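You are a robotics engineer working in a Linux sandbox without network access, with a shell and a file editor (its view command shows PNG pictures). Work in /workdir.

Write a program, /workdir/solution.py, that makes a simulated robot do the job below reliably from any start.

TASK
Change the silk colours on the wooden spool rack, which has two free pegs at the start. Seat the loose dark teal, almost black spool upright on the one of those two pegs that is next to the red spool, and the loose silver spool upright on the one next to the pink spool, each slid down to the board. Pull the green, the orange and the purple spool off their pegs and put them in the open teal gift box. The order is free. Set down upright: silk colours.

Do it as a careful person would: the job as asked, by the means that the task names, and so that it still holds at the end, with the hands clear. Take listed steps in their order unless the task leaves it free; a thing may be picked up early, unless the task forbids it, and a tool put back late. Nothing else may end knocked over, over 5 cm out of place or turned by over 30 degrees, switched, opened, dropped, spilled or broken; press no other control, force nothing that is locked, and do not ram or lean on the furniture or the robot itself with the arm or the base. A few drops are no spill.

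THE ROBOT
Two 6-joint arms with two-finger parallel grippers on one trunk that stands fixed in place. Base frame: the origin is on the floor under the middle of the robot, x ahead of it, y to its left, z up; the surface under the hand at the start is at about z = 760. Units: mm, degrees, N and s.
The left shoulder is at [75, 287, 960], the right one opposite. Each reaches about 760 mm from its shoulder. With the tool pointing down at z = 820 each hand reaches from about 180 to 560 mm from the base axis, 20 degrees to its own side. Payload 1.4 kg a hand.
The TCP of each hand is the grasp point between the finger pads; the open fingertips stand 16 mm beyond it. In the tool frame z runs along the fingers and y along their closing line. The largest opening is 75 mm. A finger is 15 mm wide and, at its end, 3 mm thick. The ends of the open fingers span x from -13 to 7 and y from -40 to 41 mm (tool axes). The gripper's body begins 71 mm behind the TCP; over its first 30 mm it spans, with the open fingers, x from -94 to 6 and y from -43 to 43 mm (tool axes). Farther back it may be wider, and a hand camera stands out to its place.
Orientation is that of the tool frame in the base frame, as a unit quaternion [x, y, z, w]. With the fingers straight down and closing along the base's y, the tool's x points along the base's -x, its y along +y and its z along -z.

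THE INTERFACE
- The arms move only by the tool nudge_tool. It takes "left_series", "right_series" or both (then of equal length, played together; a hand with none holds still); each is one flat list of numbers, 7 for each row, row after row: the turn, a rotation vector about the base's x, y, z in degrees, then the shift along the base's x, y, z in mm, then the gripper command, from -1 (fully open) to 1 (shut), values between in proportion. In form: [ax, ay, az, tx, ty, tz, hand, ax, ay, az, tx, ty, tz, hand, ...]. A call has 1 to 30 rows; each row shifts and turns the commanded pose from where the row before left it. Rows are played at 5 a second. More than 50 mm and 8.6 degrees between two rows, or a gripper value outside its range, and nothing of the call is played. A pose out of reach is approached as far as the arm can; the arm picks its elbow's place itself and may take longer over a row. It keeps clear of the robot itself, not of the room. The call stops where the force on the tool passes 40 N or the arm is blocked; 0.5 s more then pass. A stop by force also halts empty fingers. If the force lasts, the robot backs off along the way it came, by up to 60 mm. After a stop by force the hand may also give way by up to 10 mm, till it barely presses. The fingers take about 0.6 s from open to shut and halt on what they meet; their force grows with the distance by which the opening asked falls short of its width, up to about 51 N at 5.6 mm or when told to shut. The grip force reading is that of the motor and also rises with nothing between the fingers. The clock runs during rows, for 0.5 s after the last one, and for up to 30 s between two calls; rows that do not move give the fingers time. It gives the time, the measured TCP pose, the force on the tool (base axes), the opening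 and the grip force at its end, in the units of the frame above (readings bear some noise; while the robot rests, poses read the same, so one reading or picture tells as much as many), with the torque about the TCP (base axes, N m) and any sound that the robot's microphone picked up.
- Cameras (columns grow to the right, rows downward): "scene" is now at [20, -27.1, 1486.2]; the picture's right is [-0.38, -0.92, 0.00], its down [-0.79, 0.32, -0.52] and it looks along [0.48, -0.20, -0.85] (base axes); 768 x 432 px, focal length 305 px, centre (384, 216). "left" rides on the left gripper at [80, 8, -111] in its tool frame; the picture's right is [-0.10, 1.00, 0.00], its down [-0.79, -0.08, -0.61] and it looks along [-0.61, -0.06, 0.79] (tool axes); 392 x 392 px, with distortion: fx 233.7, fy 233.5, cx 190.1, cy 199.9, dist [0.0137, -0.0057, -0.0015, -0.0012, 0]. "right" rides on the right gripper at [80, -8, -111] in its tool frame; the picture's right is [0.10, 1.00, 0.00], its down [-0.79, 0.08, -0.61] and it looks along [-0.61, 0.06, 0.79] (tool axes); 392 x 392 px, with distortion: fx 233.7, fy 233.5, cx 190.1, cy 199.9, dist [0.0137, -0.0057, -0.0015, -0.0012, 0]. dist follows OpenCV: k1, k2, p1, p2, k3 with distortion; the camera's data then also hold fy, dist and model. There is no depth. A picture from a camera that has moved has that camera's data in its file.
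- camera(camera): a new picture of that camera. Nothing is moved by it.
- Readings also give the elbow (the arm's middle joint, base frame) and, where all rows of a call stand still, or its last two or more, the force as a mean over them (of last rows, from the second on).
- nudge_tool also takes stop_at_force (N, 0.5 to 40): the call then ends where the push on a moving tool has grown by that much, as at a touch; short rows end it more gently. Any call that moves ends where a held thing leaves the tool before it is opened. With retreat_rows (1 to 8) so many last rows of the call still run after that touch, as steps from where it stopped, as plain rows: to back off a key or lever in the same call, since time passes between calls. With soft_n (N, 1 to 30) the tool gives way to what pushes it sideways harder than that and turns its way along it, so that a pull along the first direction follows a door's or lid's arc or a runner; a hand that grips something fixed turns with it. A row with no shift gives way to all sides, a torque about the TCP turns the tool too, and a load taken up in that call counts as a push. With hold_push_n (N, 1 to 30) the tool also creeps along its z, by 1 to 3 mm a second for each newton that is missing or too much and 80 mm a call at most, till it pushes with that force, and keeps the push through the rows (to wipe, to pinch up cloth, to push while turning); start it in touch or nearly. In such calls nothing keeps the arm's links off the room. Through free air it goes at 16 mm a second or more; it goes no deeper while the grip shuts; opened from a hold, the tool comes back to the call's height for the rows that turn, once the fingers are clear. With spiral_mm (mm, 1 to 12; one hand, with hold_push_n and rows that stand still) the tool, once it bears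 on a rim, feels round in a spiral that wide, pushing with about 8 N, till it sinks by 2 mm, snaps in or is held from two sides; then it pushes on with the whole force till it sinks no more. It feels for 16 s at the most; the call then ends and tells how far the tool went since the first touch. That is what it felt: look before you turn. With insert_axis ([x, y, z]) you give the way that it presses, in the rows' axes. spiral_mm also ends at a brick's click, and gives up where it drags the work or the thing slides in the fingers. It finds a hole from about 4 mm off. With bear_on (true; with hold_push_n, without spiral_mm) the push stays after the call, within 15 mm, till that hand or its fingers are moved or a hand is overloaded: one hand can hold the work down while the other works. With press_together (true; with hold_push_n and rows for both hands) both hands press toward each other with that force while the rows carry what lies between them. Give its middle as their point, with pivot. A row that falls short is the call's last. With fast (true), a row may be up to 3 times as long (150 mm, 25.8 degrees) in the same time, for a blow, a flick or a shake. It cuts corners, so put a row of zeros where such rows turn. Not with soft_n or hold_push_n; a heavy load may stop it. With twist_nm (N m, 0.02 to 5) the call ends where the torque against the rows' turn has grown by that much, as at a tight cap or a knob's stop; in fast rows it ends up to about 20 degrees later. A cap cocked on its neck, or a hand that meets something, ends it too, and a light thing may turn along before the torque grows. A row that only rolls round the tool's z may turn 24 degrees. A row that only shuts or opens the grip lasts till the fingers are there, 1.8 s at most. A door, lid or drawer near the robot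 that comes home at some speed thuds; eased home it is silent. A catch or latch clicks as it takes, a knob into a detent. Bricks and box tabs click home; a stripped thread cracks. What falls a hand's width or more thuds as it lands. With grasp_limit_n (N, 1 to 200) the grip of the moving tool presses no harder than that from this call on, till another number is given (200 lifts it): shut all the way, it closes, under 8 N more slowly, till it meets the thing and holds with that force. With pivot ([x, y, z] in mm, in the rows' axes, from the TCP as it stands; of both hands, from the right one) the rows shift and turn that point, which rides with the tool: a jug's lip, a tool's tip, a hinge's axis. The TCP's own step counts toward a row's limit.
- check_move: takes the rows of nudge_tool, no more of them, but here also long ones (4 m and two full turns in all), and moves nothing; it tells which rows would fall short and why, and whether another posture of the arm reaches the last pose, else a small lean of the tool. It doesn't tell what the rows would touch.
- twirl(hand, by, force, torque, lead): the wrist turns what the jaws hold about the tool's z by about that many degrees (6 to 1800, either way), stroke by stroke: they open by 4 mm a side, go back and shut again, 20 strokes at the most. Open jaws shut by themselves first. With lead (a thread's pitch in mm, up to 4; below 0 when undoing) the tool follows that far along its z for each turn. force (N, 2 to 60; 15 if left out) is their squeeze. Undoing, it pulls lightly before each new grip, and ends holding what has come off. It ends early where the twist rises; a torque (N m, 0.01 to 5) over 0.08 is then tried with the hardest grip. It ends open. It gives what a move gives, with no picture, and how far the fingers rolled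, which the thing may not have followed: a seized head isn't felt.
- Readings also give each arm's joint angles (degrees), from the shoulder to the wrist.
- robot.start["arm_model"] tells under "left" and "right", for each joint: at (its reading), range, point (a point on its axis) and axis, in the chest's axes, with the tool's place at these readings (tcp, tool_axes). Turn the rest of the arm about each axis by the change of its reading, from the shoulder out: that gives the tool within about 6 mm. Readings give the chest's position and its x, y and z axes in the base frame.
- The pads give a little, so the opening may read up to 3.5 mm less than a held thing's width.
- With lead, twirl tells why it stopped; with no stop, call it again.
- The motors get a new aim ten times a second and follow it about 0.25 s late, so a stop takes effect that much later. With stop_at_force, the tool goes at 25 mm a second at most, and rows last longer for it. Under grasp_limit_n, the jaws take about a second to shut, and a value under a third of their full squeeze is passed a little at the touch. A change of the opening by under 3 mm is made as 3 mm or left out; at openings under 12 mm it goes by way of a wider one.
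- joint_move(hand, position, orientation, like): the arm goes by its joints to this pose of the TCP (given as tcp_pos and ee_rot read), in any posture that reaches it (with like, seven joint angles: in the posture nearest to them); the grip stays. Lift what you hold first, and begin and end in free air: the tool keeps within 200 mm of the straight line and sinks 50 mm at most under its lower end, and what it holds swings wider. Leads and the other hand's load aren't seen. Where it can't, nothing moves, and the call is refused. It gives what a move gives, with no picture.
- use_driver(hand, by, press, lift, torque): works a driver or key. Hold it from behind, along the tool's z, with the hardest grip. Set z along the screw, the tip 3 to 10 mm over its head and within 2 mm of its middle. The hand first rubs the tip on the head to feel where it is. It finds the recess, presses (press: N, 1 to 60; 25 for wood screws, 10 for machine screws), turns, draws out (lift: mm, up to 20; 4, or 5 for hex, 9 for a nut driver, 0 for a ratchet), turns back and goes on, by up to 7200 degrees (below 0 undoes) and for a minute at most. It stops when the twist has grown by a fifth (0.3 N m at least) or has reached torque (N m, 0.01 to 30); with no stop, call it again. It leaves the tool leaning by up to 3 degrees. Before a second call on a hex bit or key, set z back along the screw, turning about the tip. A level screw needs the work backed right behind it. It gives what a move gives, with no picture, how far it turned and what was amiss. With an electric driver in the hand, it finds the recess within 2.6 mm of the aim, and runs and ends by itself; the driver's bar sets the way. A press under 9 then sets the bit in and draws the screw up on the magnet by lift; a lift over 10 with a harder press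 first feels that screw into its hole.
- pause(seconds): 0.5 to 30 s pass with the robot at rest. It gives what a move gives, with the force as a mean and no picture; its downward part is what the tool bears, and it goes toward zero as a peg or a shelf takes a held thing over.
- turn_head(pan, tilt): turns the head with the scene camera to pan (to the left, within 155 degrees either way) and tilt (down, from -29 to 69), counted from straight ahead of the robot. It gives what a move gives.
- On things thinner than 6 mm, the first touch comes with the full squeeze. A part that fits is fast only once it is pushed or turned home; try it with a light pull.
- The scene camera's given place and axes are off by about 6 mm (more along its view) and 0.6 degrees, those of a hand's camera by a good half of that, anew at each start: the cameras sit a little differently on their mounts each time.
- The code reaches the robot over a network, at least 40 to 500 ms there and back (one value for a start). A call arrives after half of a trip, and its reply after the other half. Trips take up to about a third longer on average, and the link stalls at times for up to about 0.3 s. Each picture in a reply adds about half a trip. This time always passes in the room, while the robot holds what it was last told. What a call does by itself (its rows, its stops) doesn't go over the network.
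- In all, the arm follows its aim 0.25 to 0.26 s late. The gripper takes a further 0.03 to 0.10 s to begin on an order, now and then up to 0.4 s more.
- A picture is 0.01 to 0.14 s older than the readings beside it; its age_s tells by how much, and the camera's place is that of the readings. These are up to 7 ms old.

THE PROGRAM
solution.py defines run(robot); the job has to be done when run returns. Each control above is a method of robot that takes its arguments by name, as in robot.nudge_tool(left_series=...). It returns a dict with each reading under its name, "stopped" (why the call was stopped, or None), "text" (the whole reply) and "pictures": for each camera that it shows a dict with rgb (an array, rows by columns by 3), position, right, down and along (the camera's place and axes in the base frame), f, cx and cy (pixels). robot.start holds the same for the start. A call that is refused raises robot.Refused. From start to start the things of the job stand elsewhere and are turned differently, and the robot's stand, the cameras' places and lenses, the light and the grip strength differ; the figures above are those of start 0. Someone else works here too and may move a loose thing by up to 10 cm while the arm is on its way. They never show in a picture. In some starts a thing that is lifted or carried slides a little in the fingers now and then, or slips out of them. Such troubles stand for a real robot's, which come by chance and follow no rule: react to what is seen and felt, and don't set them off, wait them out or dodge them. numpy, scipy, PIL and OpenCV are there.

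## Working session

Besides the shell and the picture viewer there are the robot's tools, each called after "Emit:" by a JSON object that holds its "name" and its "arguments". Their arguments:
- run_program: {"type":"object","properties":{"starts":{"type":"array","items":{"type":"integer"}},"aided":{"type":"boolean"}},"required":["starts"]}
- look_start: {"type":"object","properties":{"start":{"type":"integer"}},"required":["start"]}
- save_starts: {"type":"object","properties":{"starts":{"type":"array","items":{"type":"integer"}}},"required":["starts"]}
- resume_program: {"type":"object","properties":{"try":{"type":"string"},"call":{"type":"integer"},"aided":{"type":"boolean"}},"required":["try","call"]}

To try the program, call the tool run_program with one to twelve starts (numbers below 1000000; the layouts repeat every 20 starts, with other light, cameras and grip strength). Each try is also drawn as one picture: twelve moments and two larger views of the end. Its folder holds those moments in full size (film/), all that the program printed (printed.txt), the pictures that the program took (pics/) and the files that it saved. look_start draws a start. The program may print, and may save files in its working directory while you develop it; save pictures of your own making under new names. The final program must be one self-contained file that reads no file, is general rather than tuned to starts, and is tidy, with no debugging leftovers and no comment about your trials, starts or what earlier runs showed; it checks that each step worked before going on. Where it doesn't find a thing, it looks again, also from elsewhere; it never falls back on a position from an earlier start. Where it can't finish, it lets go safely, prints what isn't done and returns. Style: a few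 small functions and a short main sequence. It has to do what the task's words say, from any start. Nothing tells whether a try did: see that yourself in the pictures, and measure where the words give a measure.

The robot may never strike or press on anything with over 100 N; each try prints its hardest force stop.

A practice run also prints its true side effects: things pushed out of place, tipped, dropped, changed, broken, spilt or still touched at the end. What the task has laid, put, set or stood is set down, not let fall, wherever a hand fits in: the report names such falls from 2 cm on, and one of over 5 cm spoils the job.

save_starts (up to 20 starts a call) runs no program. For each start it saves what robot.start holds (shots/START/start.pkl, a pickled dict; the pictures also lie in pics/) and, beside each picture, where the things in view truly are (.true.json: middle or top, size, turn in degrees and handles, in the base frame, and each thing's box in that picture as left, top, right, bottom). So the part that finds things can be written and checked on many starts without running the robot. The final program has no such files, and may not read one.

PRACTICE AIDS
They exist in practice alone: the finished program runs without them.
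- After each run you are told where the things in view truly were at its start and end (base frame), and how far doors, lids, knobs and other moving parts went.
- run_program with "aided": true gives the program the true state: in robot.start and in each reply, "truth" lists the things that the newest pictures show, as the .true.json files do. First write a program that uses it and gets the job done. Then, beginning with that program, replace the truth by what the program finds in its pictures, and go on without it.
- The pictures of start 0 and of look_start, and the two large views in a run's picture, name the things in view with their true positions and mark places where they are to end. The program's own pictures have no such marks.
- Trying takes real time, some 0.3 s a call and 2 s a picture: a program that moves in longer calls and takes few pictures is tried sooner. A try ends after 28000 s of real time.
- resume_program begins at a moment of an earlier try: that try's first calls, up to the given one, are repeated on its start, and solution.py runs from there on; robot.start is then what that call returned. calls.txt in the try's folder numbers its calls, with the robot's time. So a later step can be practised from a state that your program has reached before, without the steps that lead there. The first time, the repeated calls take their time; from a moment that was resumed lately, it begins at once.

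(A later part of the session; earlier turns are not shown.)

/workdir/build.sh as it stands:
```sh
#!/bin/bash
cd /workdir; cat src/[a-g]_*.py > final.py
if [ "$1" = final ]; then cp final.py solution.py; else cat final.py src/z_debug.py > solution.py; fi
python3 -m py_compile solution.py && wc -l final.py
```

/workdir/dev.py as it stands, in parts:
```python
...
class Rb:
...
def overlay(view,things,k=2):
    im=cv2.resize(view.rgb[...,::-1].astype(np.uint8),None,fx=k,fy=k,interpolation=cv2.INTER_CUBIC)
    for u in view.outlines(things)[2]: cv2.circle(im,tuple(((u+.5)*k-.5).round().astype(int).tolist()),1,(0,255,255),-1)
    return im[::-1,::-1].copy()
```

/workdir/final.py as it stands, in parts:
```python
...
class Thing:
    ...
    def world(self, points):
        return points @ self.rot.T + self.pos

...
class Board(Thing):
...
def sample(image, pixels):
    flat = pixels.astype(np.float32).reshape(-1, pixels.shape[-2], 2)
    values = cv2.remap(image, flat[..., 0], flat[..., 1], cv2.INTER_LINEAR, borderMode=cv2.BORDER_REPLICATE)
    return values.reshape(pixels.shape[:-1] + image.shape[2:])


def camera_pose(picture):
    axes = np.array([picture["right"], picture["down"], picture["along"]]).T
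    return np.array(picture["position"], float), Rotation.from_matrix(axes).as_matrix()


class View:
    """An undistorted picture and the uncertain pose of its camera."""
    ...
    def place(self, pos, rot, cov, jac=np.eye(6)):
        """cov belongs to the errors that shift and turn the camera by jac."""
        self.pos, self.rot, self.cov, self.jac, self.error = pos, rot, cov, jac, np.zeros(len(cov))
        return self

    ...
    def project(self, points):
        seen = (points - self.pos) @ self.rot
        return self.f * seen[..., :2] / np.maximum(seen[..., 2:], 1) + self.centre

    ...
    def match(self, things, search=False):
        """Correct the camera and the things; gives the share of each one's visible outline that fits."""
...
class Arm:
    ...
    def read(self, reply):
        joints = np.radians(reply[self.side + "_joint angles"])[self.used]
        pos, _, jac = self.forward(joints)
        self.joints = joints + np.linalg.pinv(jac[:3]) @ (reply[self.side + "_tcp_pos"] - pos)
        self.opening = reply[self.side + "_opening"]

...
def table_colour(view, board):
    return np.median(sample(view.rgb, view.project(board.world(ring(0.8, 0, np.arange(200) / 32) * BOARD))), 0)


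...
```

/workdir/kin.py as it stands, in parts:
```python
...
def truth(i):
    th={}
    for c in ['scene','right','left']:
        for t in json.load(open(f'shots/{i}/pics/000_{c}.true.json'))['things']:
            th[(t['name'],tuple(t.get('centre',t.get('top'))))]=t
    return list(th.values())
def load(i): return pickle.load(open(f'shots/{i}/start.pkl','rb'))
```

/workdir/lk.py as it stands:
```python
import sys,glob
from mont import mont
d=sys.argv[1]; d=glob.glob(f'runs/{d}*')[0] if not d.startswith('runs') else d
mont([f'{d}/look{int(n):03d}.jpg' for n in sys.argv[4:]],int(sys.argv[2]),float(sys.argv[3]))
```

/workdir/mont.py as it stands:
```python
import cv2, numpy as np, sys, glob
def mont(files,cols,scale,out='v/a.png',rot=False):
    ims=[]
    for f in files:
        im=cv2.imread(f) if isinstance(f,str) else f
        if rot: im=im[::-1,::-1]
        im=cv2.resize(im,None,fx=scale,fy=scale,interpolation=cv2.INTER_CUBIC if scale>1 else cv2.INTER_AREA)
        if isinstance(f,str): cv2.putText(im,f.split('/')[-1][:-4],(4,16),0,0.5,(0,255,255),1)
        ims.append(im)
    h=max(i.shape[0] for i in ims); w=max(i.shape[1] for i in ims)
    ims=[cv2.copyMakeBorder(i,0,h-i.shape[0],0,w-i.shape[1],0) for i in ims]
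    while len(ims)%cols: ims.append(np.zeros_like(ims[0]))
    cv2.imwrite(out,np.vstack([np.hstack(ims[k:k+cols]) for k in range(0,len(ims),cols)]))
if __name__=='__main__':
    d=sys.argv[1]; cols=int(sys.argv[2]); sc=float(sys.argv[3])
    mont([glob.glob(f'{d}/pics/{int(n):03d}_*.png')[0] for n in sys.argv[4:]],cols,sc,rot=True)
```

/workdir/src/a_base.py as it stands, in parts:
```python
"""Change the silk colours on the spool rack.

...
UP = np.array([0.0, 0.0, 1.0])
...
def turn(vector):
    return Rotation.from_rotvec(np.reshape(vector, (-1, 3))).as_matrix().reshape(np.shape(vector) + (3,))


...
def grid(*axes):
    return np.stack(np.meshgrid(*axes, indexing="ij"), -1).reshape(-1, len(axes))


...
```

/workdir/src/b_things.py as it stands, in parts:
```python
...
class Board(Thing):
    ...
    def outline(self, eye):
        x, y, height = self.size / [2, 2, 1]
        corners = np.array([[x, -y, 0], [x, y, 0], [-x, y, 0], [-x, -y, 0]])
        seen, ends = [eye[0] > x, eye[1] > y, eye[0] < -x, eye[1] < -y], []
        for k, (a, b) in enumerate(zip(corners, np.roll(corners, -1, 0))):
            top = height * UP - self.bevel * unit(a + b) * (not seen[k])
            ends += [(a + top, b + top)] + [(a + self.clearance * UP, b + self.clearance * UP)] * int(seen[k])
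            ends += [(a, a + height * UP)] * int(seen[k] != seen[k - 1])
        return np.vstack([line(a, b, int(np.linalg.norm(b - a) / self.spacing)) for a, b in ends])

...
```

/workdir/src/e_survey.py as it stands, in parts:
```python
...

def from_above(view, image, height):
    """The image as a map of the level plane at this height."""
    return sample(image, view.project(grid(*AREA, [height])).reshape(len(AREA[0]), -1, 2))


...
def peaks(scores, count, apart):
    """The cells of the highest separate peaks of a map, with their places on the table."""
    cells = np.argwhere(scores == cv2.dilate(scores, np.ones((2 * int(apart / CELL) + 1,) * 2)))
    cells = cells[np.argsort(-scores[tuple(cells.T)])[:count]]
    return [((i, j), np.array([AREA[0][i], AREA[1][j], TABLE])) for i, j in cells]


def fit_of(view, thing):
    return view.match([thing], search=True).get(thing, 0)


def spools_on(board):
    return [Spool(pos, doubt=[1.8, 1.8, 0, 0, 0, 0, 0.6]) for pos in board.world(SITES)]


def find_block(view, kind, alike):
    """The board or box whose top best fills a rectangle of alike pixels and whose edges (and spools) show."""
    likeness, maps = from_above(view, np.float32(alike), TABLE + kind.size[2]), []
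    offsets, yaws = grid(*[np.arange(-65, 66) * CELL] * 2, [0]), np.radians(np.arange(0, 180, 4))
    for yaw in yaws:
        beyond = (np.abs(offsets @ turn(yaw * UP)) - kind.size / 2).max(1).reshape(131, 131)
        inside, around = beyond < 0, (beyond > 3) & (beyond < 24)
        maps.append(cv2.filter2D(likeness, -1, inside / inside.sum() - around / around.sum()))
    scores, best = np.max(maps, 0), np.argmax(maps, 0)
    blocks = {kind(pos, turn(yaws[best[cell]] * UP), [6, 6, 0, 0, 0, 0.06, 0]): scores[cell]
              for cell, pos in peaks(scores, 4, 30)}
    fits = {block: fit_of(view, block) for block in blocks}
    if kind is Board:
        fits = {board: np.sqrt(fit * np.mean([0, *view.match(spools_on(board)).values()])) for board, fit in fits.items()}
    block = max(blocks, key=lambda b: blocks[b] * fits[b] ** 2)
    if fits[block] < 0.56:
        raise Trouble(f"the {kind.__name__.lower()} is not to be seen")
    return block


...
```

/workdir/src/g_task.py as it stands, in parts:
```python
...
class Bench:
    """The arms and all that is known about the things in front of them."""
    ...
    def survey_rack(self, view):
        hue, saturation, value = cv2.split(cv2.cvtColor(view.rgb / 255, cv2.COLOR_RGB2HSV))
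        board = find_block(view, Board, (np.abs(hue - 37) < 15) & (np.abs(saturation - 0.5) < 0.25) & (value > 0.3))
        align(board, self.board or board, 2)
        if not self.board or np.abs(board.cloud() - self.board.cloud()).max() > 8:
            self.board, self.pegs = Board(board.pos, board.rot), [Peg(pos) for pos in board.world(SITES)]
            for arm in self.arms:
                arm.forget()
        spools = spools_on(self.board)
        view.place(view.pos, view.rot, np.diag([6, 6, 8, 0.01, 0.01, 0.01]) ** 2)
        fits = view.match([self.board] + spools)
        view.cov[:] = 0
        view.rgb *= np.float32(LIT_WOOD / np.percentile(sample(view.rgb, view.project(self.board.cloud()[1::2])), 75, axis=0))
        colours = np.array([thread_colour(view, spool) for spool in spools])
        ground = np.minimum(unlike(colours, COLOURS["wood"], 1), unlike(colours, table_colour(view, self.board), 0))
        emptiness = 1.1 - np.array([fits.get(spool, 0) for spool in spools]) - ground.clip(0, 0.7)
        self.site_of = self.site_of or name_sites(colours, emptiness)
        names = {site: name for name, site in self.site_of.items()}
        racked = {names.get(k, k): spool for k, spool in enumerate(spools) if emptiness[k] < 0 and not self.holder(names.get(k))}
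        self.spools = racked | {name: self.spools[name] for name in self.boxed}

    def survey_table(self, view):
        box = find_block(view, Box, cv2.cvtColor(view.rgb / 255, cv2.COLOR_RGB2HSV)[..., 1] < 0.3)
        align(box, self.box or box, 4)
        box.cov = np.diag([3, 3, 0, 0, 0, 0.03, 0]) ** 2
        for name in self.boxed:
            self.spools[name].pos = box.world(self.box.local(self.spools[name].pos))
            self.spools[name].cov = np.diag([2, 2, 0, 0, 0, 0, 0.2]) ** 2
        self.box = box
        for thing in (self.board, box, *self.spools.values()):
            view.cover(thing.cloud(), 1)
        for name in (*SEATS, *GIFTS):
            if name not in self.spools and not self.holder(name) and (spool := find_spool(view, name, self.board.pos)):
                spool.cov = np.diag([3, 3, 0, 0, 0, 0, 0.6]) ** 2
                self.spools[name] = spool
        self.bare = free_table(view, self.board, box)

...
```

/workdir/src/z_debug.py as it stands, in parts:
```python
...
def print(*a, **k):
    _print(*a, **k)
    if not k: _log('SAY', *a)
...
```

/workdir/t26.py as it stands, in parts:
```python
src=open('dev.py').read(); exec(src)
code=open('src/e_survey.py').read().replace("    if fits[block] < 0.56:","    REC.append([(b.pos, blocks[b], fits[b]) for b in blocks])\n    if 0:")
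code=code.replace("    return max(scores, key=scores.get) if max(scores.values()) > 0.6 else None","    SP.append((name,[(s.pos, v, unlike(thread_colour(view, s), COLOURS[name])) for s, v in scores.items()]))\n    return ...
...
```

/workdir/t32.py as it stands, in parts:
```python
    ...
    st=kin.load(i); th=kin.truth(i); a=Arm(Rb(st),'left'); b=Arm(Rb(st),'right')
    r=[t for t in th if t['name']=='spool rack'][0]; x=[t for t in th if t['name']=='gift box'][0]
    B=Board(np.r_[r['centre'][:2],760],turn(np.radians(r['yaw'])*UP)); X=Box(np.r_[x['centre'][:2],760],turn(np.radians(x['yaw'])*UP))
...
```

```bash
cd /workdir && awk -F'[][]' '($2>=133 && $2<=240)' runs/011_start59/out.txt | cut -c1-140; python3 lk.py 011_start59 3 0.55 $(ls runs/011_start59 | grep -o 'look[0-9]*' | sed 's/look//' | awk '$1>=133 && $1<=197' | sed -n '2p;4p;5p;6p;7p;$p' | tr '\n' ' ')
```

```text
[133]   look l [696.9  54.1 880.1] d [ 0.1 -1.3  0.4] Box9 
[138]   look l [692.6  56.2 847.2] d [-3.5  1.9 -5.7] Box5 
[143]   opening 0 -> 0.0 force 31.5 [700.3  51.2 839.1]
[152]   opening 16 -> 16.0 force 0.1 [607.   71.3 838.9]
[158]   look l [612.7  67.  921.5] d [ 3.7 -3.8  7.4] Box5 gre9 
[158] TAKE left purple 49 -41 [ 540.5 -121.5  774. ] t 246.4
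[159]   opening 41.3 -> 41.0 force 0.0 [613.7  66.3 925. ]
[161]   look l [ 542.2 -115.4  910.5] d [ 3.6  1.8 -4.1] Boa9 pur8 ora9 gre9 
[166]   look l [ 536.5 -119.3  908.3] d [-0.1 -0.   0. ] Boa9 pur9 ora9 gre9 
[173]   look l [ 537.3 -120.1  878.5] d [-0.2 -1.1 -0.3] pur9 ora9 gre9 tea5 sil8 
[178]   look l [ 535.1 -118.7  850.2] d [-1.1  0.2  1.5] pur9 ora9 gre9 tea7 sil9 
[182]   look l [ 535.4 -117.5  825. ] d [-1.1  0.5  0.8] pur5 ora9 gre9 tea8 sil7 
[183]   opening 0 -> 26.2 force 21.6 [ 535.2 -116.3  821.5]
[190]   room 3.1
[190] PUT Box [647.4  96.3 763. ] [-30.  20.   3.] -41 t 306.5
[192]   look l [640.7  97.9 915.3] d [-1.2 -1.4  1.8] HELD9 Boa4 Box5 ora8 gre9 red9 held [31.2  0.  36.6] 48.6 op 26.2
[194]   look l [643.  101.5 913.5] d [-0.2 -0.1 -0.1] HELD9 Boa6 Box5 ora9 gre9 red9 held [31.2  0.  36.6] 48.6 op 26.2
[197]   look l [644.1 103.1 889.7] d [0.7 0.8 0.4] HELD9 Boa5 Box3 gre9 red9 held [31.2  0.  36.6] 48.6 op 26.2
[197] SAY Starting afresh, since the box is not where it should be
[201] SURVEY board [ 500.4 -115.8  760. ] box [718.9  99.9 760. ] {'orange': [571.0, -87.0], 'green': [609.0, -53.0], 'silver': [457.0, -113
[204]   look l [432.2 -46.3 950.9] d [-0.7  3.7  1.3] HELD9 Boa9 Box9 ora8 gre9 pin8 sil8 tea7 red9 held [31.2  0.  36.6] 48.6 op 25.6
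[204]   room -99.0
[204] PUT Board [ 316.5 -143.7  760. ] [-150.  110.    0.] -41 t 337.5
[206]   look l [ 310.5 -139.3  915. ] d [-1.7  1.  -1.5] HELD9 Boa9 ora9 gre9 pin9 sil9 held [31.2  0.  36.6] 48.6 op 25.6
[213]   look l [ 310.3 -138.   844.8] d [-0.1  1.   0.2] Boa9 ora9 pin9 sil8 held [31.2  0.  36.6] 48.6 op 25.0
[217]   look l [ 311.9 -139.9  817.4] d [ 0.8 -0.2  0. ] Boa9 pin9 sil7 held [31.2  0.  36.6] 48.6 op 25.0
[220]   opening 31.9 -> 31.7 force 0.0 [ 310.9 -140.4  807.8]
[226]   look l [ 309.3 -142.   914.3] d [-0.8 -1.3 -0.6] Boa9 ora9 pin9 sil9 pur7 
[226] SLIDE [-92  28   0]
[227]   opening 26 -> 27.8 force 0.1 [ 309.5 -142.1  915.4]
[229]   look l [699.8  53.  915. ] d [ 1.3  0.7 -1. ] Box9 
[235]   look l [700.7  56.5 877.3] d [2.  0.4 0. ] Box9 
[238]   look l [698.   57.1 877.8] d [ 0.7  1.4 -0.5] Box9 
```

View /workdir/v/a.png

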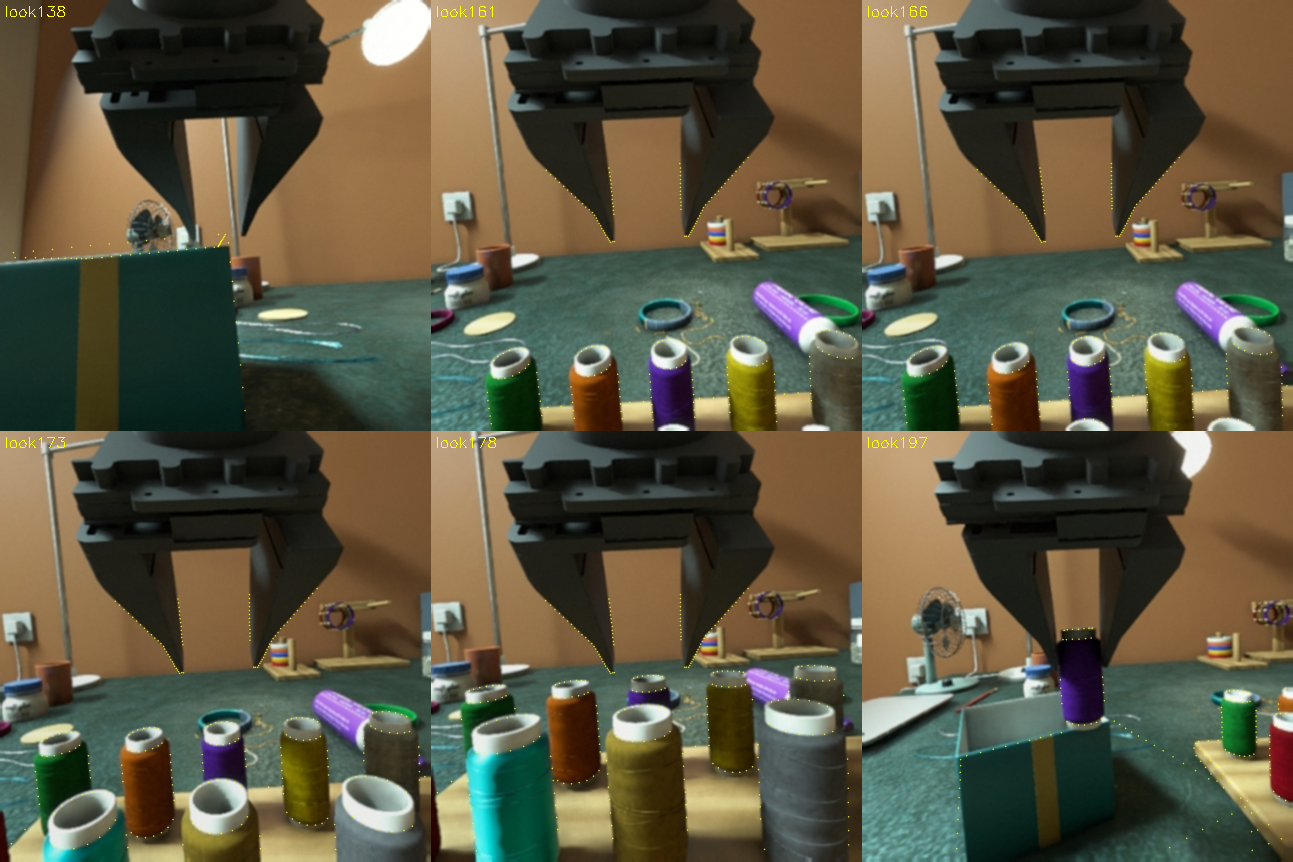

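```bash
cd /workdir && cat > t33.py <<'E'
# block scores on recorded head pictures:  t33.py part files...
exec(open('dev.py').read())
code=open('src/e_survey.py').read().replace("    if fits[block] < 0.56:","    REC.append([(b.pos, blocks[b], fits[b], F0[b]) for b in blocks])\n    if 0:").replace("    if kind is Board:","    F0=dict(fits)\n    if kind is Board:")
exec(code); import sys,re
for f in sys.argv[1:]:
    s=int(f.split('start')[1].split('/')[0]); REC=[]; st=kin.load(s%20); th=kin.truth(s%20); p=pickle.load(open(f,'rb')); v=View(p).place(*camera_pose(p),np.zeros((6,6))); b=Bench(Rb(st))
    try: b.site_of=dict(x=0); b.survey_rack(v); b.survey_table(v)
    except Trouble as e: pass
    o=[]
    for rec,n,tol in zip(REC,('spool rack','gift box'),(30,140)):
        c=[t for t in th if t['name']==n][0]['centre']; T=[r for r in rec if np.linalg.norm(r[0][:2]-c[:2])<tol]; F=[r for r in rec if np.linalg.norm(r[0][:2]-c[:2])>=tol]
        g=lambda L:'%.2fx%.2f(%.2f)'%max(L,key=lambda r:r[1]*r[2]**2)[1:] if L else '-'
        o.append(g(T)+'/'+g(F))
    print(s,f.split('scene')[-1][:-4],' '.join(o),flush=True)
    im=overlay(v,[b.board,b.box]+spools_on(b.board),3)[::-1,::-1]; c=(v.project(b.board.pos*.6+b.box.pos*.4)*3).astype(int); cv2.imwrite(f"v/s{s}_{f.split('scene')[-1][:-4]}.png",im[max(0,c[1]-200):c[1]+200,max(0,c[0]-270):c[0]+270])
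E
export OMP_NUM_THREADS=1; (python3 t33.py runs/011_start43/scene{4,6,336,378,380}.pkl runs/011_start49/scene501.pkl > /tmp/m1 &  python3 t33.py runs/011_start44/scene{4,326,328}.pkl runs/011_start59/scene{4,455,457,459}.pkl > /tmp/m2; wait); cat /tmp/m1 /tmp/m2; python3 -c "
from mont import mont
mont(['v/s43_4.png','v/s43_378.png','v/s49_501.png','v/s44_326.png','v/s59_455.png','v/s59_459.png'],3,0.85)"
```

```text
43 4 -/0.50x0.28(0.23) 0.69x1.00(1.00)/0.69x0.56(0.56)
43 6 0.53x0.81(0.77)/0.51x0.27(0.26) 0.93x0.98(0.98)/0.53x0.48(0.48)
43 336 -/0.49x0.28(0.27) 0.49x0.97(0.97)/0.70x0.63(0.63)
43 378 -/0.50x0.27(0.27) 0.55x0.94(0.94)/0.49x0.62(0.62)
43 380 -/0.51x0.28(0.25) 0.53x0.94(0.94)/0.48x0.61(0.61)
49 501 0.61x0.74(0.72)/0.44x0.31(0.30) 0.48x0.94(0.94)/0.41x0.45(0.45)
44 4 0.10x0.81(0.76)/- 0.83x0.97(0.97)/0.51x0.50(0.50)
44 326 -/0.09x0.37(0.43) 0.53x0.96(0.96)/0.69x0.59(0.59)
44 328 -/0.10x0.30(0.32) 0.51x0.97(0.97)/0.65x0.46(0.46)
59 4 0.24x0.77(0.69)/0.41x0.37(0.36) 0.88x0.97(0.97)/0.41x0.51(0.51)
59 455 -/0.41x0.34(0.32) 0.50x0.92(0.92)/0.67x0.59(0.59)
59 457 -/0.43x0.36(0.35) 0.53x0.90(0.90)/0.62x0.70(0.70)
59 459 -/0.43x0.37(0.37) 0.52x0.96(0.96)/0.66x0.59(0.59)
```

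View /workdir/v/a.png

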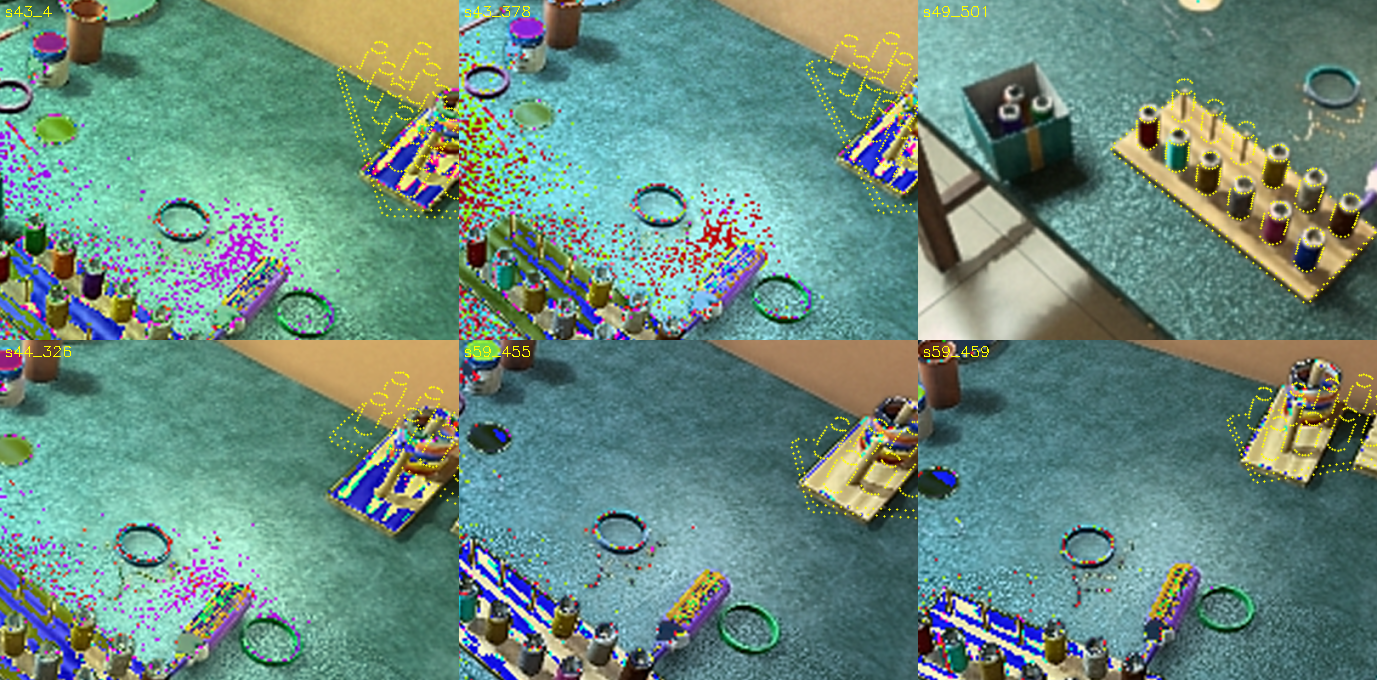

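```bash
cd /workdir && cat > t34.py <<'E'
exec(open('dev.py').read())
import re
hsv=lambda c:cv2.cvtColor(np.float32(c).reshape(1,1,3)/255,cv2.COLOR_RGB2HSV).ravel()
seen=set()
for f in sorted(glob.glob('runs/0*/scene*.pkl')):
    s=int(f.split('start')[1].split('/')[0])
    if s in seen: continue
    seen.add(s); th=kin.truth(s%20); p=pickle.load(open(f,'rb')); v=View(p).place(*camera_pose(p),np.zeros((6,6)))
    r=[t for t in th if t['name']=='spool rack'][0]; B=Board(np.r_[r['centre'][:2],760],turn(np.radians(r['yaw'])*UP))
    c=sample(v.rgb,v.project(B.world(grid(np.arange(-130,131,5),np.arange(-50,51,5),[14]))))
    lit=np.median(c[c.sum(1)>np.percentile(c.sum(1),60)],0); tb=table_colour(v,B)
    print(s,lit.round(),hsv(lit).round(2),'table',tb.round(),'logRB',np.log(lit[0]/lit[2]).round(2),np.log(tb[0]/tb[2]).round(2),'mean',v.rgb.mean((0,1)).round())
E
python3 t34.py
```

```text
Traceback (most recent call last):
  File "/workdir/t34.py", line 8, in <module>
    seen.add(s); th=kin.truth(s%20); p=pickle.load(open(f,'rb')); v=View(p).place(*camera_pose(p),np.zeros((6,6)))
                                                                    ~~~~^^^
  File "<string>", line 223, in __init__
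TypeError: tuple indices must be integers or slices, not str
```

```bash
cd /workdir && sed -i "s#runs/0\*/scene#runs/0[01][01789]*/scene#; s#    if s in seen: continue#    if s in seen or not isinstance(pickle.load(open(f,'rb')),dict): continue#" t34.py && python3 t34.py
```

```text
0 [211. 195. 149.] [44.31  0.3   0.83] table [ 75. 110. 102.] logRB 0.35 -0.31 mean [116. 115.  99.]
1 [197. 176. 130.] [41.25  0.34  0.77] table [ 83. 120. 111.] logRB 0.42 -0.29 mean [105. 100.  84.]
12 [199. 186. 140.] [47.03  0.29  0.78] table [ 83. 121. 110.] logRB 0.35 -0.28 mean [119. 119. 100.]
13 [191. 178. 133.] [46.02  0.3   0.75] table [ 77. 116. 110.] logRB 0.36 -0.35 mean [106. 104.  90.]
16 [192. 175. 125.] [44.32  0.35  0.75] table [ 73. 105.  94.] logRB 0.43 -0.25 mean [103. 102.  85.]
3 [212. 200. 151.] [47.61  0.29  0.83] table [ 76. 115. 109.] logRB 0.34 -0.36 mean [109. 113.  98.]
7 [206. 189. 141.] [44.33  0.31  0.81] table [ 72. 111. 104.] logRB 0.38 -0.37 mean [117. 121. 105.]
21 [207. 196. 146.] [49.78  0.29  0.81] table [ 92. 137. 129.] logRB 0.35 -0.34 mean [113. 116.  99.]
23 [220. 209. 160.] [49.41  0.27  0.86] table [68. 99. 95.] logRB 0.32 -0.34 mean [108. 110.  96.]
27 [184. 170. 127.] [44.59  0.31  0.72] table [ 70. 102.  97.] logRB 0.37 -0.33 mean [102. 101.  87.]
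29 [199. 187. 138.] [48.06  0.31  0.78] table [ 75. 115. 108.] logRB 0.37 -0.37 mean [103. 108.  94.]
32 [225. 203. 150.] [42.18  0.33  0.88] table [ 84. 120. 115.] logRB 0.41 -0.32 mean [120. 118. 102.]
36 [212. 195. 145.] [44.99  0.32  0.83] table [ 74. 114. 106.] logRB 0.38 -0.36 mean [114. 119. 103.]
40 [197. 183. 133.] [46.8   0.32  0.77] table [62. 91. 84.] logRB 0.39 -0.31 mean [ 99. 101.  86.]
42 [194. 177. 130.] [44.    0.33  0.76] table [ 67. 102.  93.] logRB 0.4 -0.32 mean [101. 104.  91.]
43 [204. 195. 146.] [50.23  0.28  0.8 ] table [ 72. 115. 113.] logRB 0.33 -0.45 mean [ 99. 103.  89.]
44 [200. 208. 165.] [71.86  0.21  0.82] table [ 68. 118. 119.] logRB 0.19 -0.56 mean [ 96. 110. 101.]
47 [221. 207. 155.] [47.11  0.3   0.87] table [ 77. 119. 113.] logRB 0.36 -0.38 mean [115. 117. 102.]
49 [195. 181. 134.] [46.06  0.31  0.76] table [ 82. 120. 114.] logRB 0.38 -0.32 mean [105. 106.  91.]
50 [218. 194. 139.] [41.51  0.36  0.86] table [ 79. 110. 102.] logRB 0.45 -0.25 mean [120. 119. 101.]
52 [225. 216. 164.] [51.92  0.27  0.88] table [ 92. 131. 122.] logRB 0.31 -0.28 mean [124. 124. 105.]
57 [214. 197. 145.] [45.58  0.32  0.84] table [ 85. 131. 122.] logRB 0.39 -0.37 mean [113. 116. 101.]
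59 [185. 184. 145.] [58.56  0.22  0.73] table [ 69. 110. 108.] logRB 0.24 -0.45 mean [101. 109.  98.]
```

```bash
cd /workdir && python3 - <<'E'
p='src/b_things.py'; s=open(p).read()
s=s.replace('''            ends += [(a + top, b + top)] + [(a + self.clearance * UP, b + self.clearance * UP)] * int(seen[k])
''','''            ends += [(a + top, b + top)] * int(seen[k] or eye[2] > height + 5)
            ends += [(a + self.clearance * UP, b + self.clearance * UP)] * int(seen[k])
''')
open(p,'w').write(s)
p='src/e_survey.py'; s=open(p).read()
s=s.replace('''def from_above(''','''def wooden(rgb):
    """Which pixels are light and yellowish, against the picture's own mean colour."""
    red, green, blue = cv2.split(rgb / rgb.mean((0, 1)))
    return (red > 1.06 * blue) & (green > blue) & (red < 1.3 * green) & (red > 0.7)


def greyish(rgb):
    return rgb.min(2) > 0.7 * rgb.max(2)


def from_above(''')
s=s.replace("peaks(scores, 4, 30)","peaks(scores, 6, 30)")
open(p,'w').write(s)
p='src/g_task.py'; s=open(p).read()
s=s.replace('''        hue, saturation, value = cv2.split(cv2.cvtColor(view.rgb / 255, cv2.COLOR_RGB2HSV))
        board = find_block(view, Board, (np.abs(hue - 37) < 15) & (np.abs(saturation - 0.5) < 0.25) & (value > 0.3))
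''','''        board = find_block(view, Board, wooden(view.rgb))
''')
s=s.replace("cv2.cvtColor(view.rgb / 255, cv2.COLOR_RGB2HSV)[..., 1] < 0.3","greyish(view.rgb)")
open(p,'w').write(s)
E
./build.sh; sed -i 's/^    im=overlay.*$//' t33.py; python3 - <<'E' > /tmp/files
import glob,pickle
for f in sorted(glob.glob('runs/0[01][0189]*/scene*.pkl')):
    if isinstance(pickle.load(open(f,'rb')),dict) and not ('010_start32' in f and int(f.split('scene')[1][:-4])>400): print(f)
E
wc -l /tmp/files; export OMP_NUM_THREADS=1; (python3 t33.py $(sed -n '1~2p' /tmp/files) > /tmp/m1 &  python3 t33.py $(sed -n '2~2p' /tmp/files) > /tmp/m2; wait); cat /tmp/m1 /tmp/m2 > /tmp/m3; python3 - <<'E'
import re,numpy as np
R=[]
for l in open('/tmp/m3'):
    w=l.split(); row=[]
    for part in w[2:4]:
        for x in part.split('/'):
            m=re.match(r'(-?[\d.]+)x([\d.]+)',x); row+= [float(m[1]),float(m[2])] if m else [0,0]
    R.append(row)
    if row[1]<.68 or row[5]<.85 or row[0]*row[1]**2<2*row[2]*row[3]**2 or row[4]*row[5]**2<1.4*row[6]*row[7]**2: print(l.strip())
R=np.array(R); print(R.min(0),R.max(0),np.median(R,0),sep='\n')
E
```

```text
1035 final.py
77 /tmp/files
1 106 0.62x0.72(0.63)/0.39x0.36(0.35) 0.65x0.83(0.83)/0.34x0.57(0.57)
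1 132 0.62x0.71(0.61)/0.39x0.36(0.34) 0.60x0.84(0.84)/0.36x0.54(0.54)
21 4 0.68x0.73(0.64)/0.34x0.40(0.41) 0.58x0.83(0.83)/0.35x0.47(0.47)
1 120 0.62x0.72(0.62)/0.35x0.44(0.46) 0.66x0.83(0.83)/0.35x0.55(0.55)
1 4 0.67x0.69(0.59)/0.35x0.39(0.41) 0.65x0.79(0.79)/0.36x0.54(0.54)
21 4 0.68x0.75(0.68)/0.35x0.36(0.35) 0.57x0.84(0.84)/0.36x0.35(0.35)
47 545 0.68x0.75(0.77)/0.56x0.32(0.40) 0.36x0.41(0.41)/0.39x0.48(0.48)
[0.53 0.69 0.19 0.26 0.36 0.41 0.34 0.34]
[0.7  0.9  0.57 0.52 0.94 1.   0.54 0.63]
[0.66 0.77 0.49 0.32 0.67 0.95 0.38 0.48]
```

```bash
cd /workdir && cat > t35.py <<'E'
exec(open('dev.py').read())
code=open('src/e_survey.py').read().replace("    fits = {block: fit_of(view, block) for block in blocks}","    B0={b:copy.deepcopy(b) for b in blocks}\n    fits = {block: fit_of(view, block) for block in blocks}\n    REC.append((alike,[(B0[b],b,blocks[b],fits[b]) for b in blocks]))").replace("    if fits[block] < 0.56:","    if 0:")
exec(code); import sys; ims=[]
for f in sys.argv[1:]:
    s=int(f.split('start')[1].split('/')[0]); REC=[]; st=kin.load(s%20); p=pickle.load(open(f,'rb')); v=View(p).place(*camera_pose(p),np.zeros((6,6))); b=Bench(Rb(st))
    b.site_of=dict(x=0); b.survey_rack(v); b.survey_table(v); v.covered[:]=0; v.rgb=v.rgb.clip(0,255)
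    near=b.board.world(np.array([260,60,40.]))if b.board.world(np.array([260,60,40.]))[0]>b.board.pos[0] else b.board.world(np.array([-260,-60,40.]))
    c=(v.project(near)*4).astype(int); crop=lambda im:im[max(0,c[1]-200):c[1]+200,max(0,c[0]-220):c[0]+220]
    for b0,b1,sc,ft in REC[1][1]: print(b0.pos[:2],b1.pos[:2],round(np.degrees(np.arctan2(b0.rot[1,0],b0.rot[0,0]))),round(np.degrees(np.arctan2(b1.rot[1,0],b1.rot[0,0]))),round(sc,2),round(ft,2))
    k=min(REC[1][1],key=lambda r:np.linalg.norm(r[0].pos-near))
    ims.append(np.hstack([crop(overlay(v,[k[0]],4)[::-1,::-1]),crop(overlay(v,[k[1]],4)[::-1,::-1]),crop(cv2.resize(np.uint8(REC[1][0])*255,None,fx=4,fy=4)[...,None].repeat(3,2))]))
cv2.imwrite('v/a.png',np.vstack(ims))
E
python3 t35.py runs/011_start47/scene545.pkl runs/011_start49/scene501.pkl
```

```text
[ 849. -536.] [ 847.03 -537.36] 48 49 0.47 0.34
[456. 127.] [465.65 129.4 ] 24 21 0.4 0.36
[153.  -2.] [153.32  -1.25] 140 141 0.39 0.09
[498. 145.] [488.32 138.26] 112 112 0.39 0.48
[402.  94.] [406.75 104.89] 40 45 0.38 0.41
[669. 109.] [678.5  89.9] 132 130 0.36 0.41
[ 849. -473.] [ 842.73 -475.67] 44 48 0.49 0.3
[657. 142.] [647.19 149.96] 24 29 0.48 0.94
[150.   7.] [150.26   5.26] 44 45 0.45 0.09
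[462. 145.] [475.71 149.03] 24 23 0.41 0.45
[405. 112.] [411.95 124.03] 132 135 0.39 0.39
[849.  -5.] [858.54  -1.55] 48 43 0.39 0.34
```

View /workdir/v/a.png

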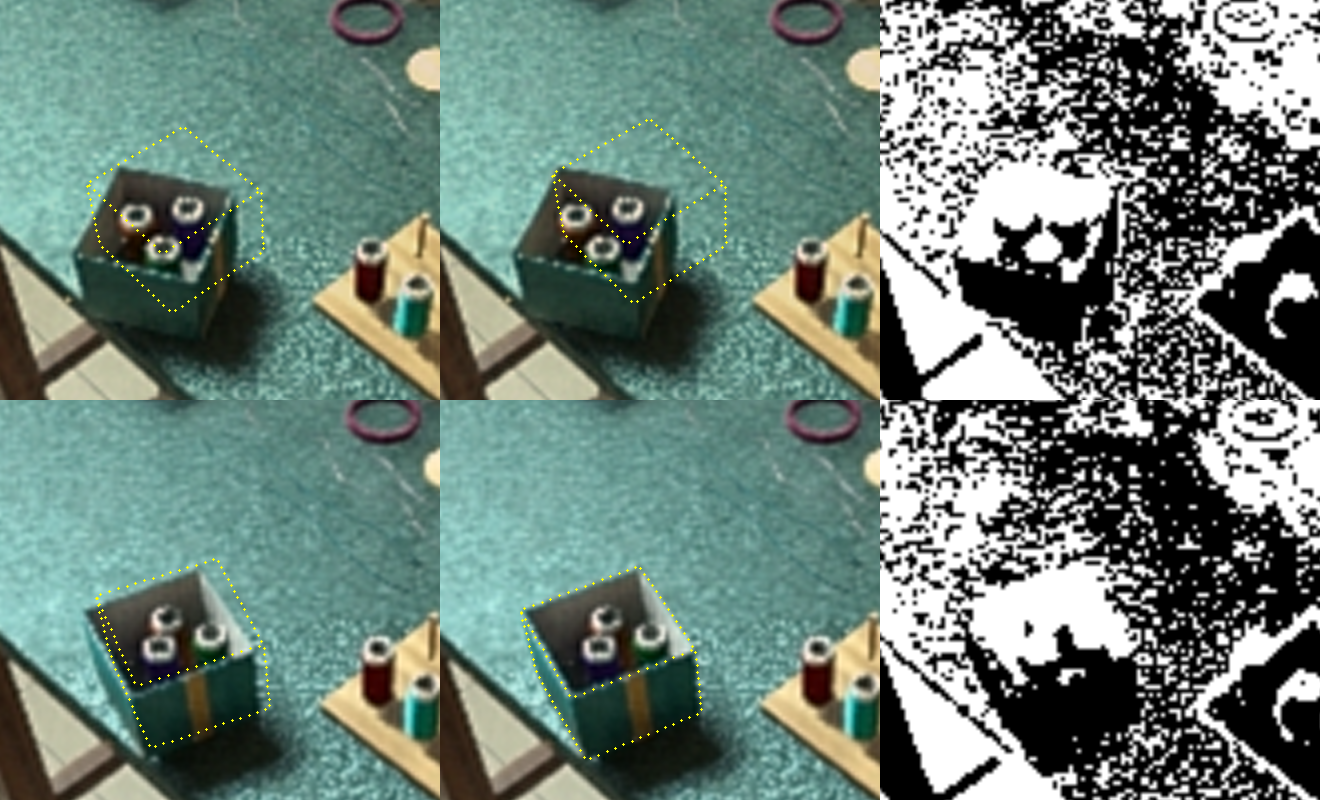

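```bash
cd /workdir && python3 - <<'E'
p='src/e_survey.py'; s=open(p).read()
s=s.replace('''def greyish(rgb):
    return rgb.min(2) > 0.7 * rgb.max(2)
''','''def lining(rgb):
    """Which pixels are neither teal, like the table and the outside of the box, nor as yellow as wood."""
    red, green, blue = cv2.split(cv2.GaussianBlur(rgb, (0, 0), 1))
    return (red > 0.87 * green) & (green < blue + 35)
''')
open(p,'w').write(s)
p='src/g_task.py'; s=open(p).read()
s=s.replace("greyish(","lining(")
open(p,'w').write(s)
E
./build.sh; cat > sc.sh <<'EE'
export OMP_NUM_THREADS=1; (python3 t33.py $(sed -n '1~2p' /tmp/files) > /tmp/m1 &  python3 t33.py $(sed -n '2~2p' /tmp/files) > /tmp/m2; wait); cat /tmp/m1 /tmp/m2 > /tmp/m3; python3 - <<'E'
import re,numpy as np
R=[]
for l in open('/tmp/m3'):
    w=l.split(); row=[]
    for part in w[2:4]:
        for x in part.split('/'):
            m=re.match(r'(-?[\d.]+)x([\d.]+)',x); row+= [float(m[1]),float(m[2])] if m else [0,0]
    R.append(row)
    if row[1]<.68 or row[5]<.78 or row[0]*row[1]**2<2*row[2]*row[3]**2 or row[4]*row[5]**2<1.6*row[6]*row[7]**2: print(l.strip())
R=np.array(R); print(R.min(0),R.max(0),np.median(R,0),sep='\n')
E
EE
bash sc.sh
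```

```text
1037 final.py
7 233 0.56x0.87(0.89)/0.52x0.30(0.26) -/0.79x0.49(0.49)
42 4 0.65x0.85(0.89)/0.24x0.47(0.52) -/0.70x0.41(0.41)
43 4 0.66x0.82(0.80)/0.49x0.29(0.25) -/0.74x0.49(0.49)
47 4 0.69x0.78(0.74)/0.57x0.30(0.35) -/0.69x0.45(0.45)
52 188 0.59x0.80(0.73)/0.49x0.29(0.28) -/0.75x0.45(0.45)
57 4 0.67x0.89(0.95)/0.47x0.37(0.36) -/0.71x0.41(0.41)
59 4 0.66x0.77(0.70)/0.50x0.38(0.36) -/0.73x0.52(0.52)
1 4 0.67x0.69(0.59)/0.35x0.39(0.41) 0.69x0.77(0.77)/0.71x0.47(0.47)
23 4 0.66x0.78(0.71)/0.48x0.29(0.26) -/0.73x0.53(0.53)
36 4 0.65x0.86(0.88)/0.46x0.35(0.33) -/0.71x0.46(0.46)
40 4 0.66x0.80(0.77)/0.22x0.52(0.58) -/0.72x0.49(0.49)
43 6 0.66x0.82(0.78)/0.49x0.27(0.24) -/0.70x0.49(0.49)
44 4 0.67x0.81(0.76)/0.49x0.29(0.27) -/0.74x0.48(0.48)
52 161 0.59x0.79(0.73)/0.49x0.30(0.27) -/0.76x0.44(0.44)
59 201 0.60x0.77(0.70)/0.50x0.36(0.34) -/0.74x0.52(0.52)
[0.53 0.69 0.19 0.26 0.   0.   0.55 0.35]
[0.7  0.9  0.57 0.52 0.78 1.   0.79 0.59]
[0.66 0.77 0.49 0.32 0.62 0.94 0.72 0.48]
```

```bash
cd /workdir && for a in "011_start52 135 184" "011_start43 319 332" "011_start42 316 332"; do set -- $a; echo == $1; (awk -F'[][]' -v a=$2 -v b=$3 '($2>=a && $2<=b)' runs/$1/out.txt | cut -c1-130); done; awk -F'[][]' '($2>=322 && $2<=331)' runs/011_start43/moves.txt runs/011_start42/moves.txt
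```

```text
== 011_start52
[135]   look r [ 535.1 -135.7  918.9] d [-0.6 -0.6  1.2] Boa9 Box8 pur9 ora9 gre8 pin9 red9 tea9 sil8 
[135] SLIDE [-84  84   0]
[139]   look l [474.3 -45.7 950.6] d [1.2 3.2 2.4] Boa9 Box8 pur9 ora9 gre9 pin9 red9 tea9 sil9 
[140]   opening 26 -> 25.7 force 0.1 [473.4 -47.  950.6]
[142]   look l [713.7 -30.1 913.6] d [-4.1 -3.  -0.4] Box9 gre8 
[144]   look l [716.7 -28.8 913.5] d [-0.4 -0.5 -0.5] Box9 gre8 
[148]   look l [718.8 -28.4 878.9] d [ 1.1 -0.3  0.3] Box9 gre9 red9 
[156]   look l [717.2 -26.8 853.7] d [ 0.8  1.6 -0.5] Boa4 Box3 gre9 red7 
[156] SAY Starting afresh, since the box is not where it should be
[161] SURVEY board [ 576.7 -139.6  760. ] box [749.9   7.3 760. ] {'purple': [616.0, -145.0], 'orange': [649.0, -112.0], 'green': 
[161] SLIDE [-84  76   0]
[164]   look l [473.6 -47.7 948.4] d [2.5 1.7 1.2] Boa9 Box8 pur9 ora9 gre9 pin9 sil9 tea9 red8 
[165]   opening 26 -> 25.7 force 0.0 [473.6 -47.9 948.4]
[167]   look l [711.9 -29.7 913. ] d [-4.2 -2.8 -0.5] Box9 ora9 gre8 
[169]   look l [715.5 -27.5 913.1] d [-0.6 -0.3 -0.7] Box9 gre8 
[173]   look l [717.4 -26.7 875.7] d [1.4 0.4 0.2] Boa6 Box9 gre9 red8 
[183]   look l [717.7 -26.1 855.1] d [ 0.7  0.9 -1.8] Boa2 Box3 gre9 red6 
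[183] SAY Starting afresh, since the box is not where it should be
== 011_start43
[319]   room 1.5
[319] PUT Box [671.3 126.2 763. ] [-30.  20.   3.] -49 t 494.4
[321]   look l [665.8 129.7 916.3] d [-1.  -1.3  1.8] HELD8 Boa6 Box9 Peg9 red9 pur9 held [33.5 -0.  32.6] 53.0 op 26.6
[327]   look l [667.4 131.3 886.1] d [ 0.4  0.1 -0.1] HELD8 Boa7 Box9 Peg8 red9 pur6 ora7 held [33.5 -0.  32.6] 53.0 op 26.3
[331] SAY Starting afresh, since the left hand's way down is blocked
== 011_start42
[316]   room 1.9
[316] PUT Box [639.9 101.8 763. ] [5. 5. 3.] 5 t 587.3
[318]   look l [634.9  98.2 914.2] d [ 1.4 -2.4  2.2] HELD7 Box9 pur7 ora9 held [33.1 -0.  34.8] 49.4 op 26.6
[320]   look l [634.4 101.7 912.9] d [ 0.2 -0.1 -0. ] HELD7 Box9 pur8 ora8 held [33.  -0.  34.8] 49.4 op 26.6
[326]   look l [635.7 102.6 888.1] d [ 0.3  0.8 -0.6] HELD6 Box9 pur7 ora9 held [33.  -0.  34.8] 49.4 op 26.6
[330]   look l [635.7 102.9 855.1] d [0.8 1.4 1. ] Box9 pur9 held [33.  -0.  34.8] 49.4 op 26.6
[331] SAY Starting afresh, since the left hand's way down is blocked
[322] l [667.6 130.9 916.3] [-1.9  0.1 -0.4] 0.3 [-8.4  0.3 -0.6] 26.6
[323] l [667.6 130.9 916.3] [ 0.9 -0.3 -0. ] 0.2 [-8.8 -0.3 -1.3] 26.6
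[324] l [667.6 130.9 902.3] [ 0.3  0.4 -1.5] 0.2 [ 7.3 -1.5  0.1] 26.3
[325] l [667.6 130.9 888.4] [-0.8  0.3  3.5] 0.2 [-1.  -0.5  1.5] 26.3
[326] l [667.6 130.9 888.4] [-0.6  0.3 -2.2] 0.4 [0.5 0.3 0.6] 26.3
[328] l [668.2 129.9 886.1] [-0.8 -0.8 -2.2] 0.3 [-3.2  0.6  0.7] 26.3
[329] l [668.2 129.9 873.7] [ 1.3 -0.   2.8] 0.4 [-0.2  0.4  1.5] 26.3
[330] l [668.2 129.9 863.5] [ 4.8 -2.5  9.7] 2.2 [1.  0.9 3.5] 26.3
[331] l [668.2 129.9 853.3] [ 8.1 -3.5 17.4] 3.5 [-2.9 -0.1  3.8] 26.3
[322] l [635.1 101.9 889.7] [-2.8  0.3 -5.1] 1.0 [-0.2 -0.3  1.3] 26.6
[323] l [635.1 101.9 889.7] [-1.4  0.8 -3.9] 0.5 [-1.9  1.2 -1.2] 26.6
[324] l [635.1 101.9 889.7] [ 1.  -0.7 -0.9] 0.3 [-0.8  0.6 -2.6] 26.6
[325] l [635.1 101.9 889.7] [ 0.3 -0.  -1. ] 0.2 [ 0.2 -0.1 -2.7] 26.6
[327] l [635.1 102.  877. ] [-1.   0.1  0.7] 0.2 [-0.3  0.3  1.5] 26.6
[328] l [635.1 102.  865.9] [-2.8  1.8 -6.3] 1.1 [-0.9  0.7  1.6] 26.6
[329] l [635.1 102.  854.8] [-0.3 -0.4 -0.6] 0.1 [0.1 0.7 2. ] 26.6
[331] l [634.8 102.4 841.4] [ 8.4 -3.7 14.3] 2.8 [-0.7 -0.3  3.2] 26.6
```

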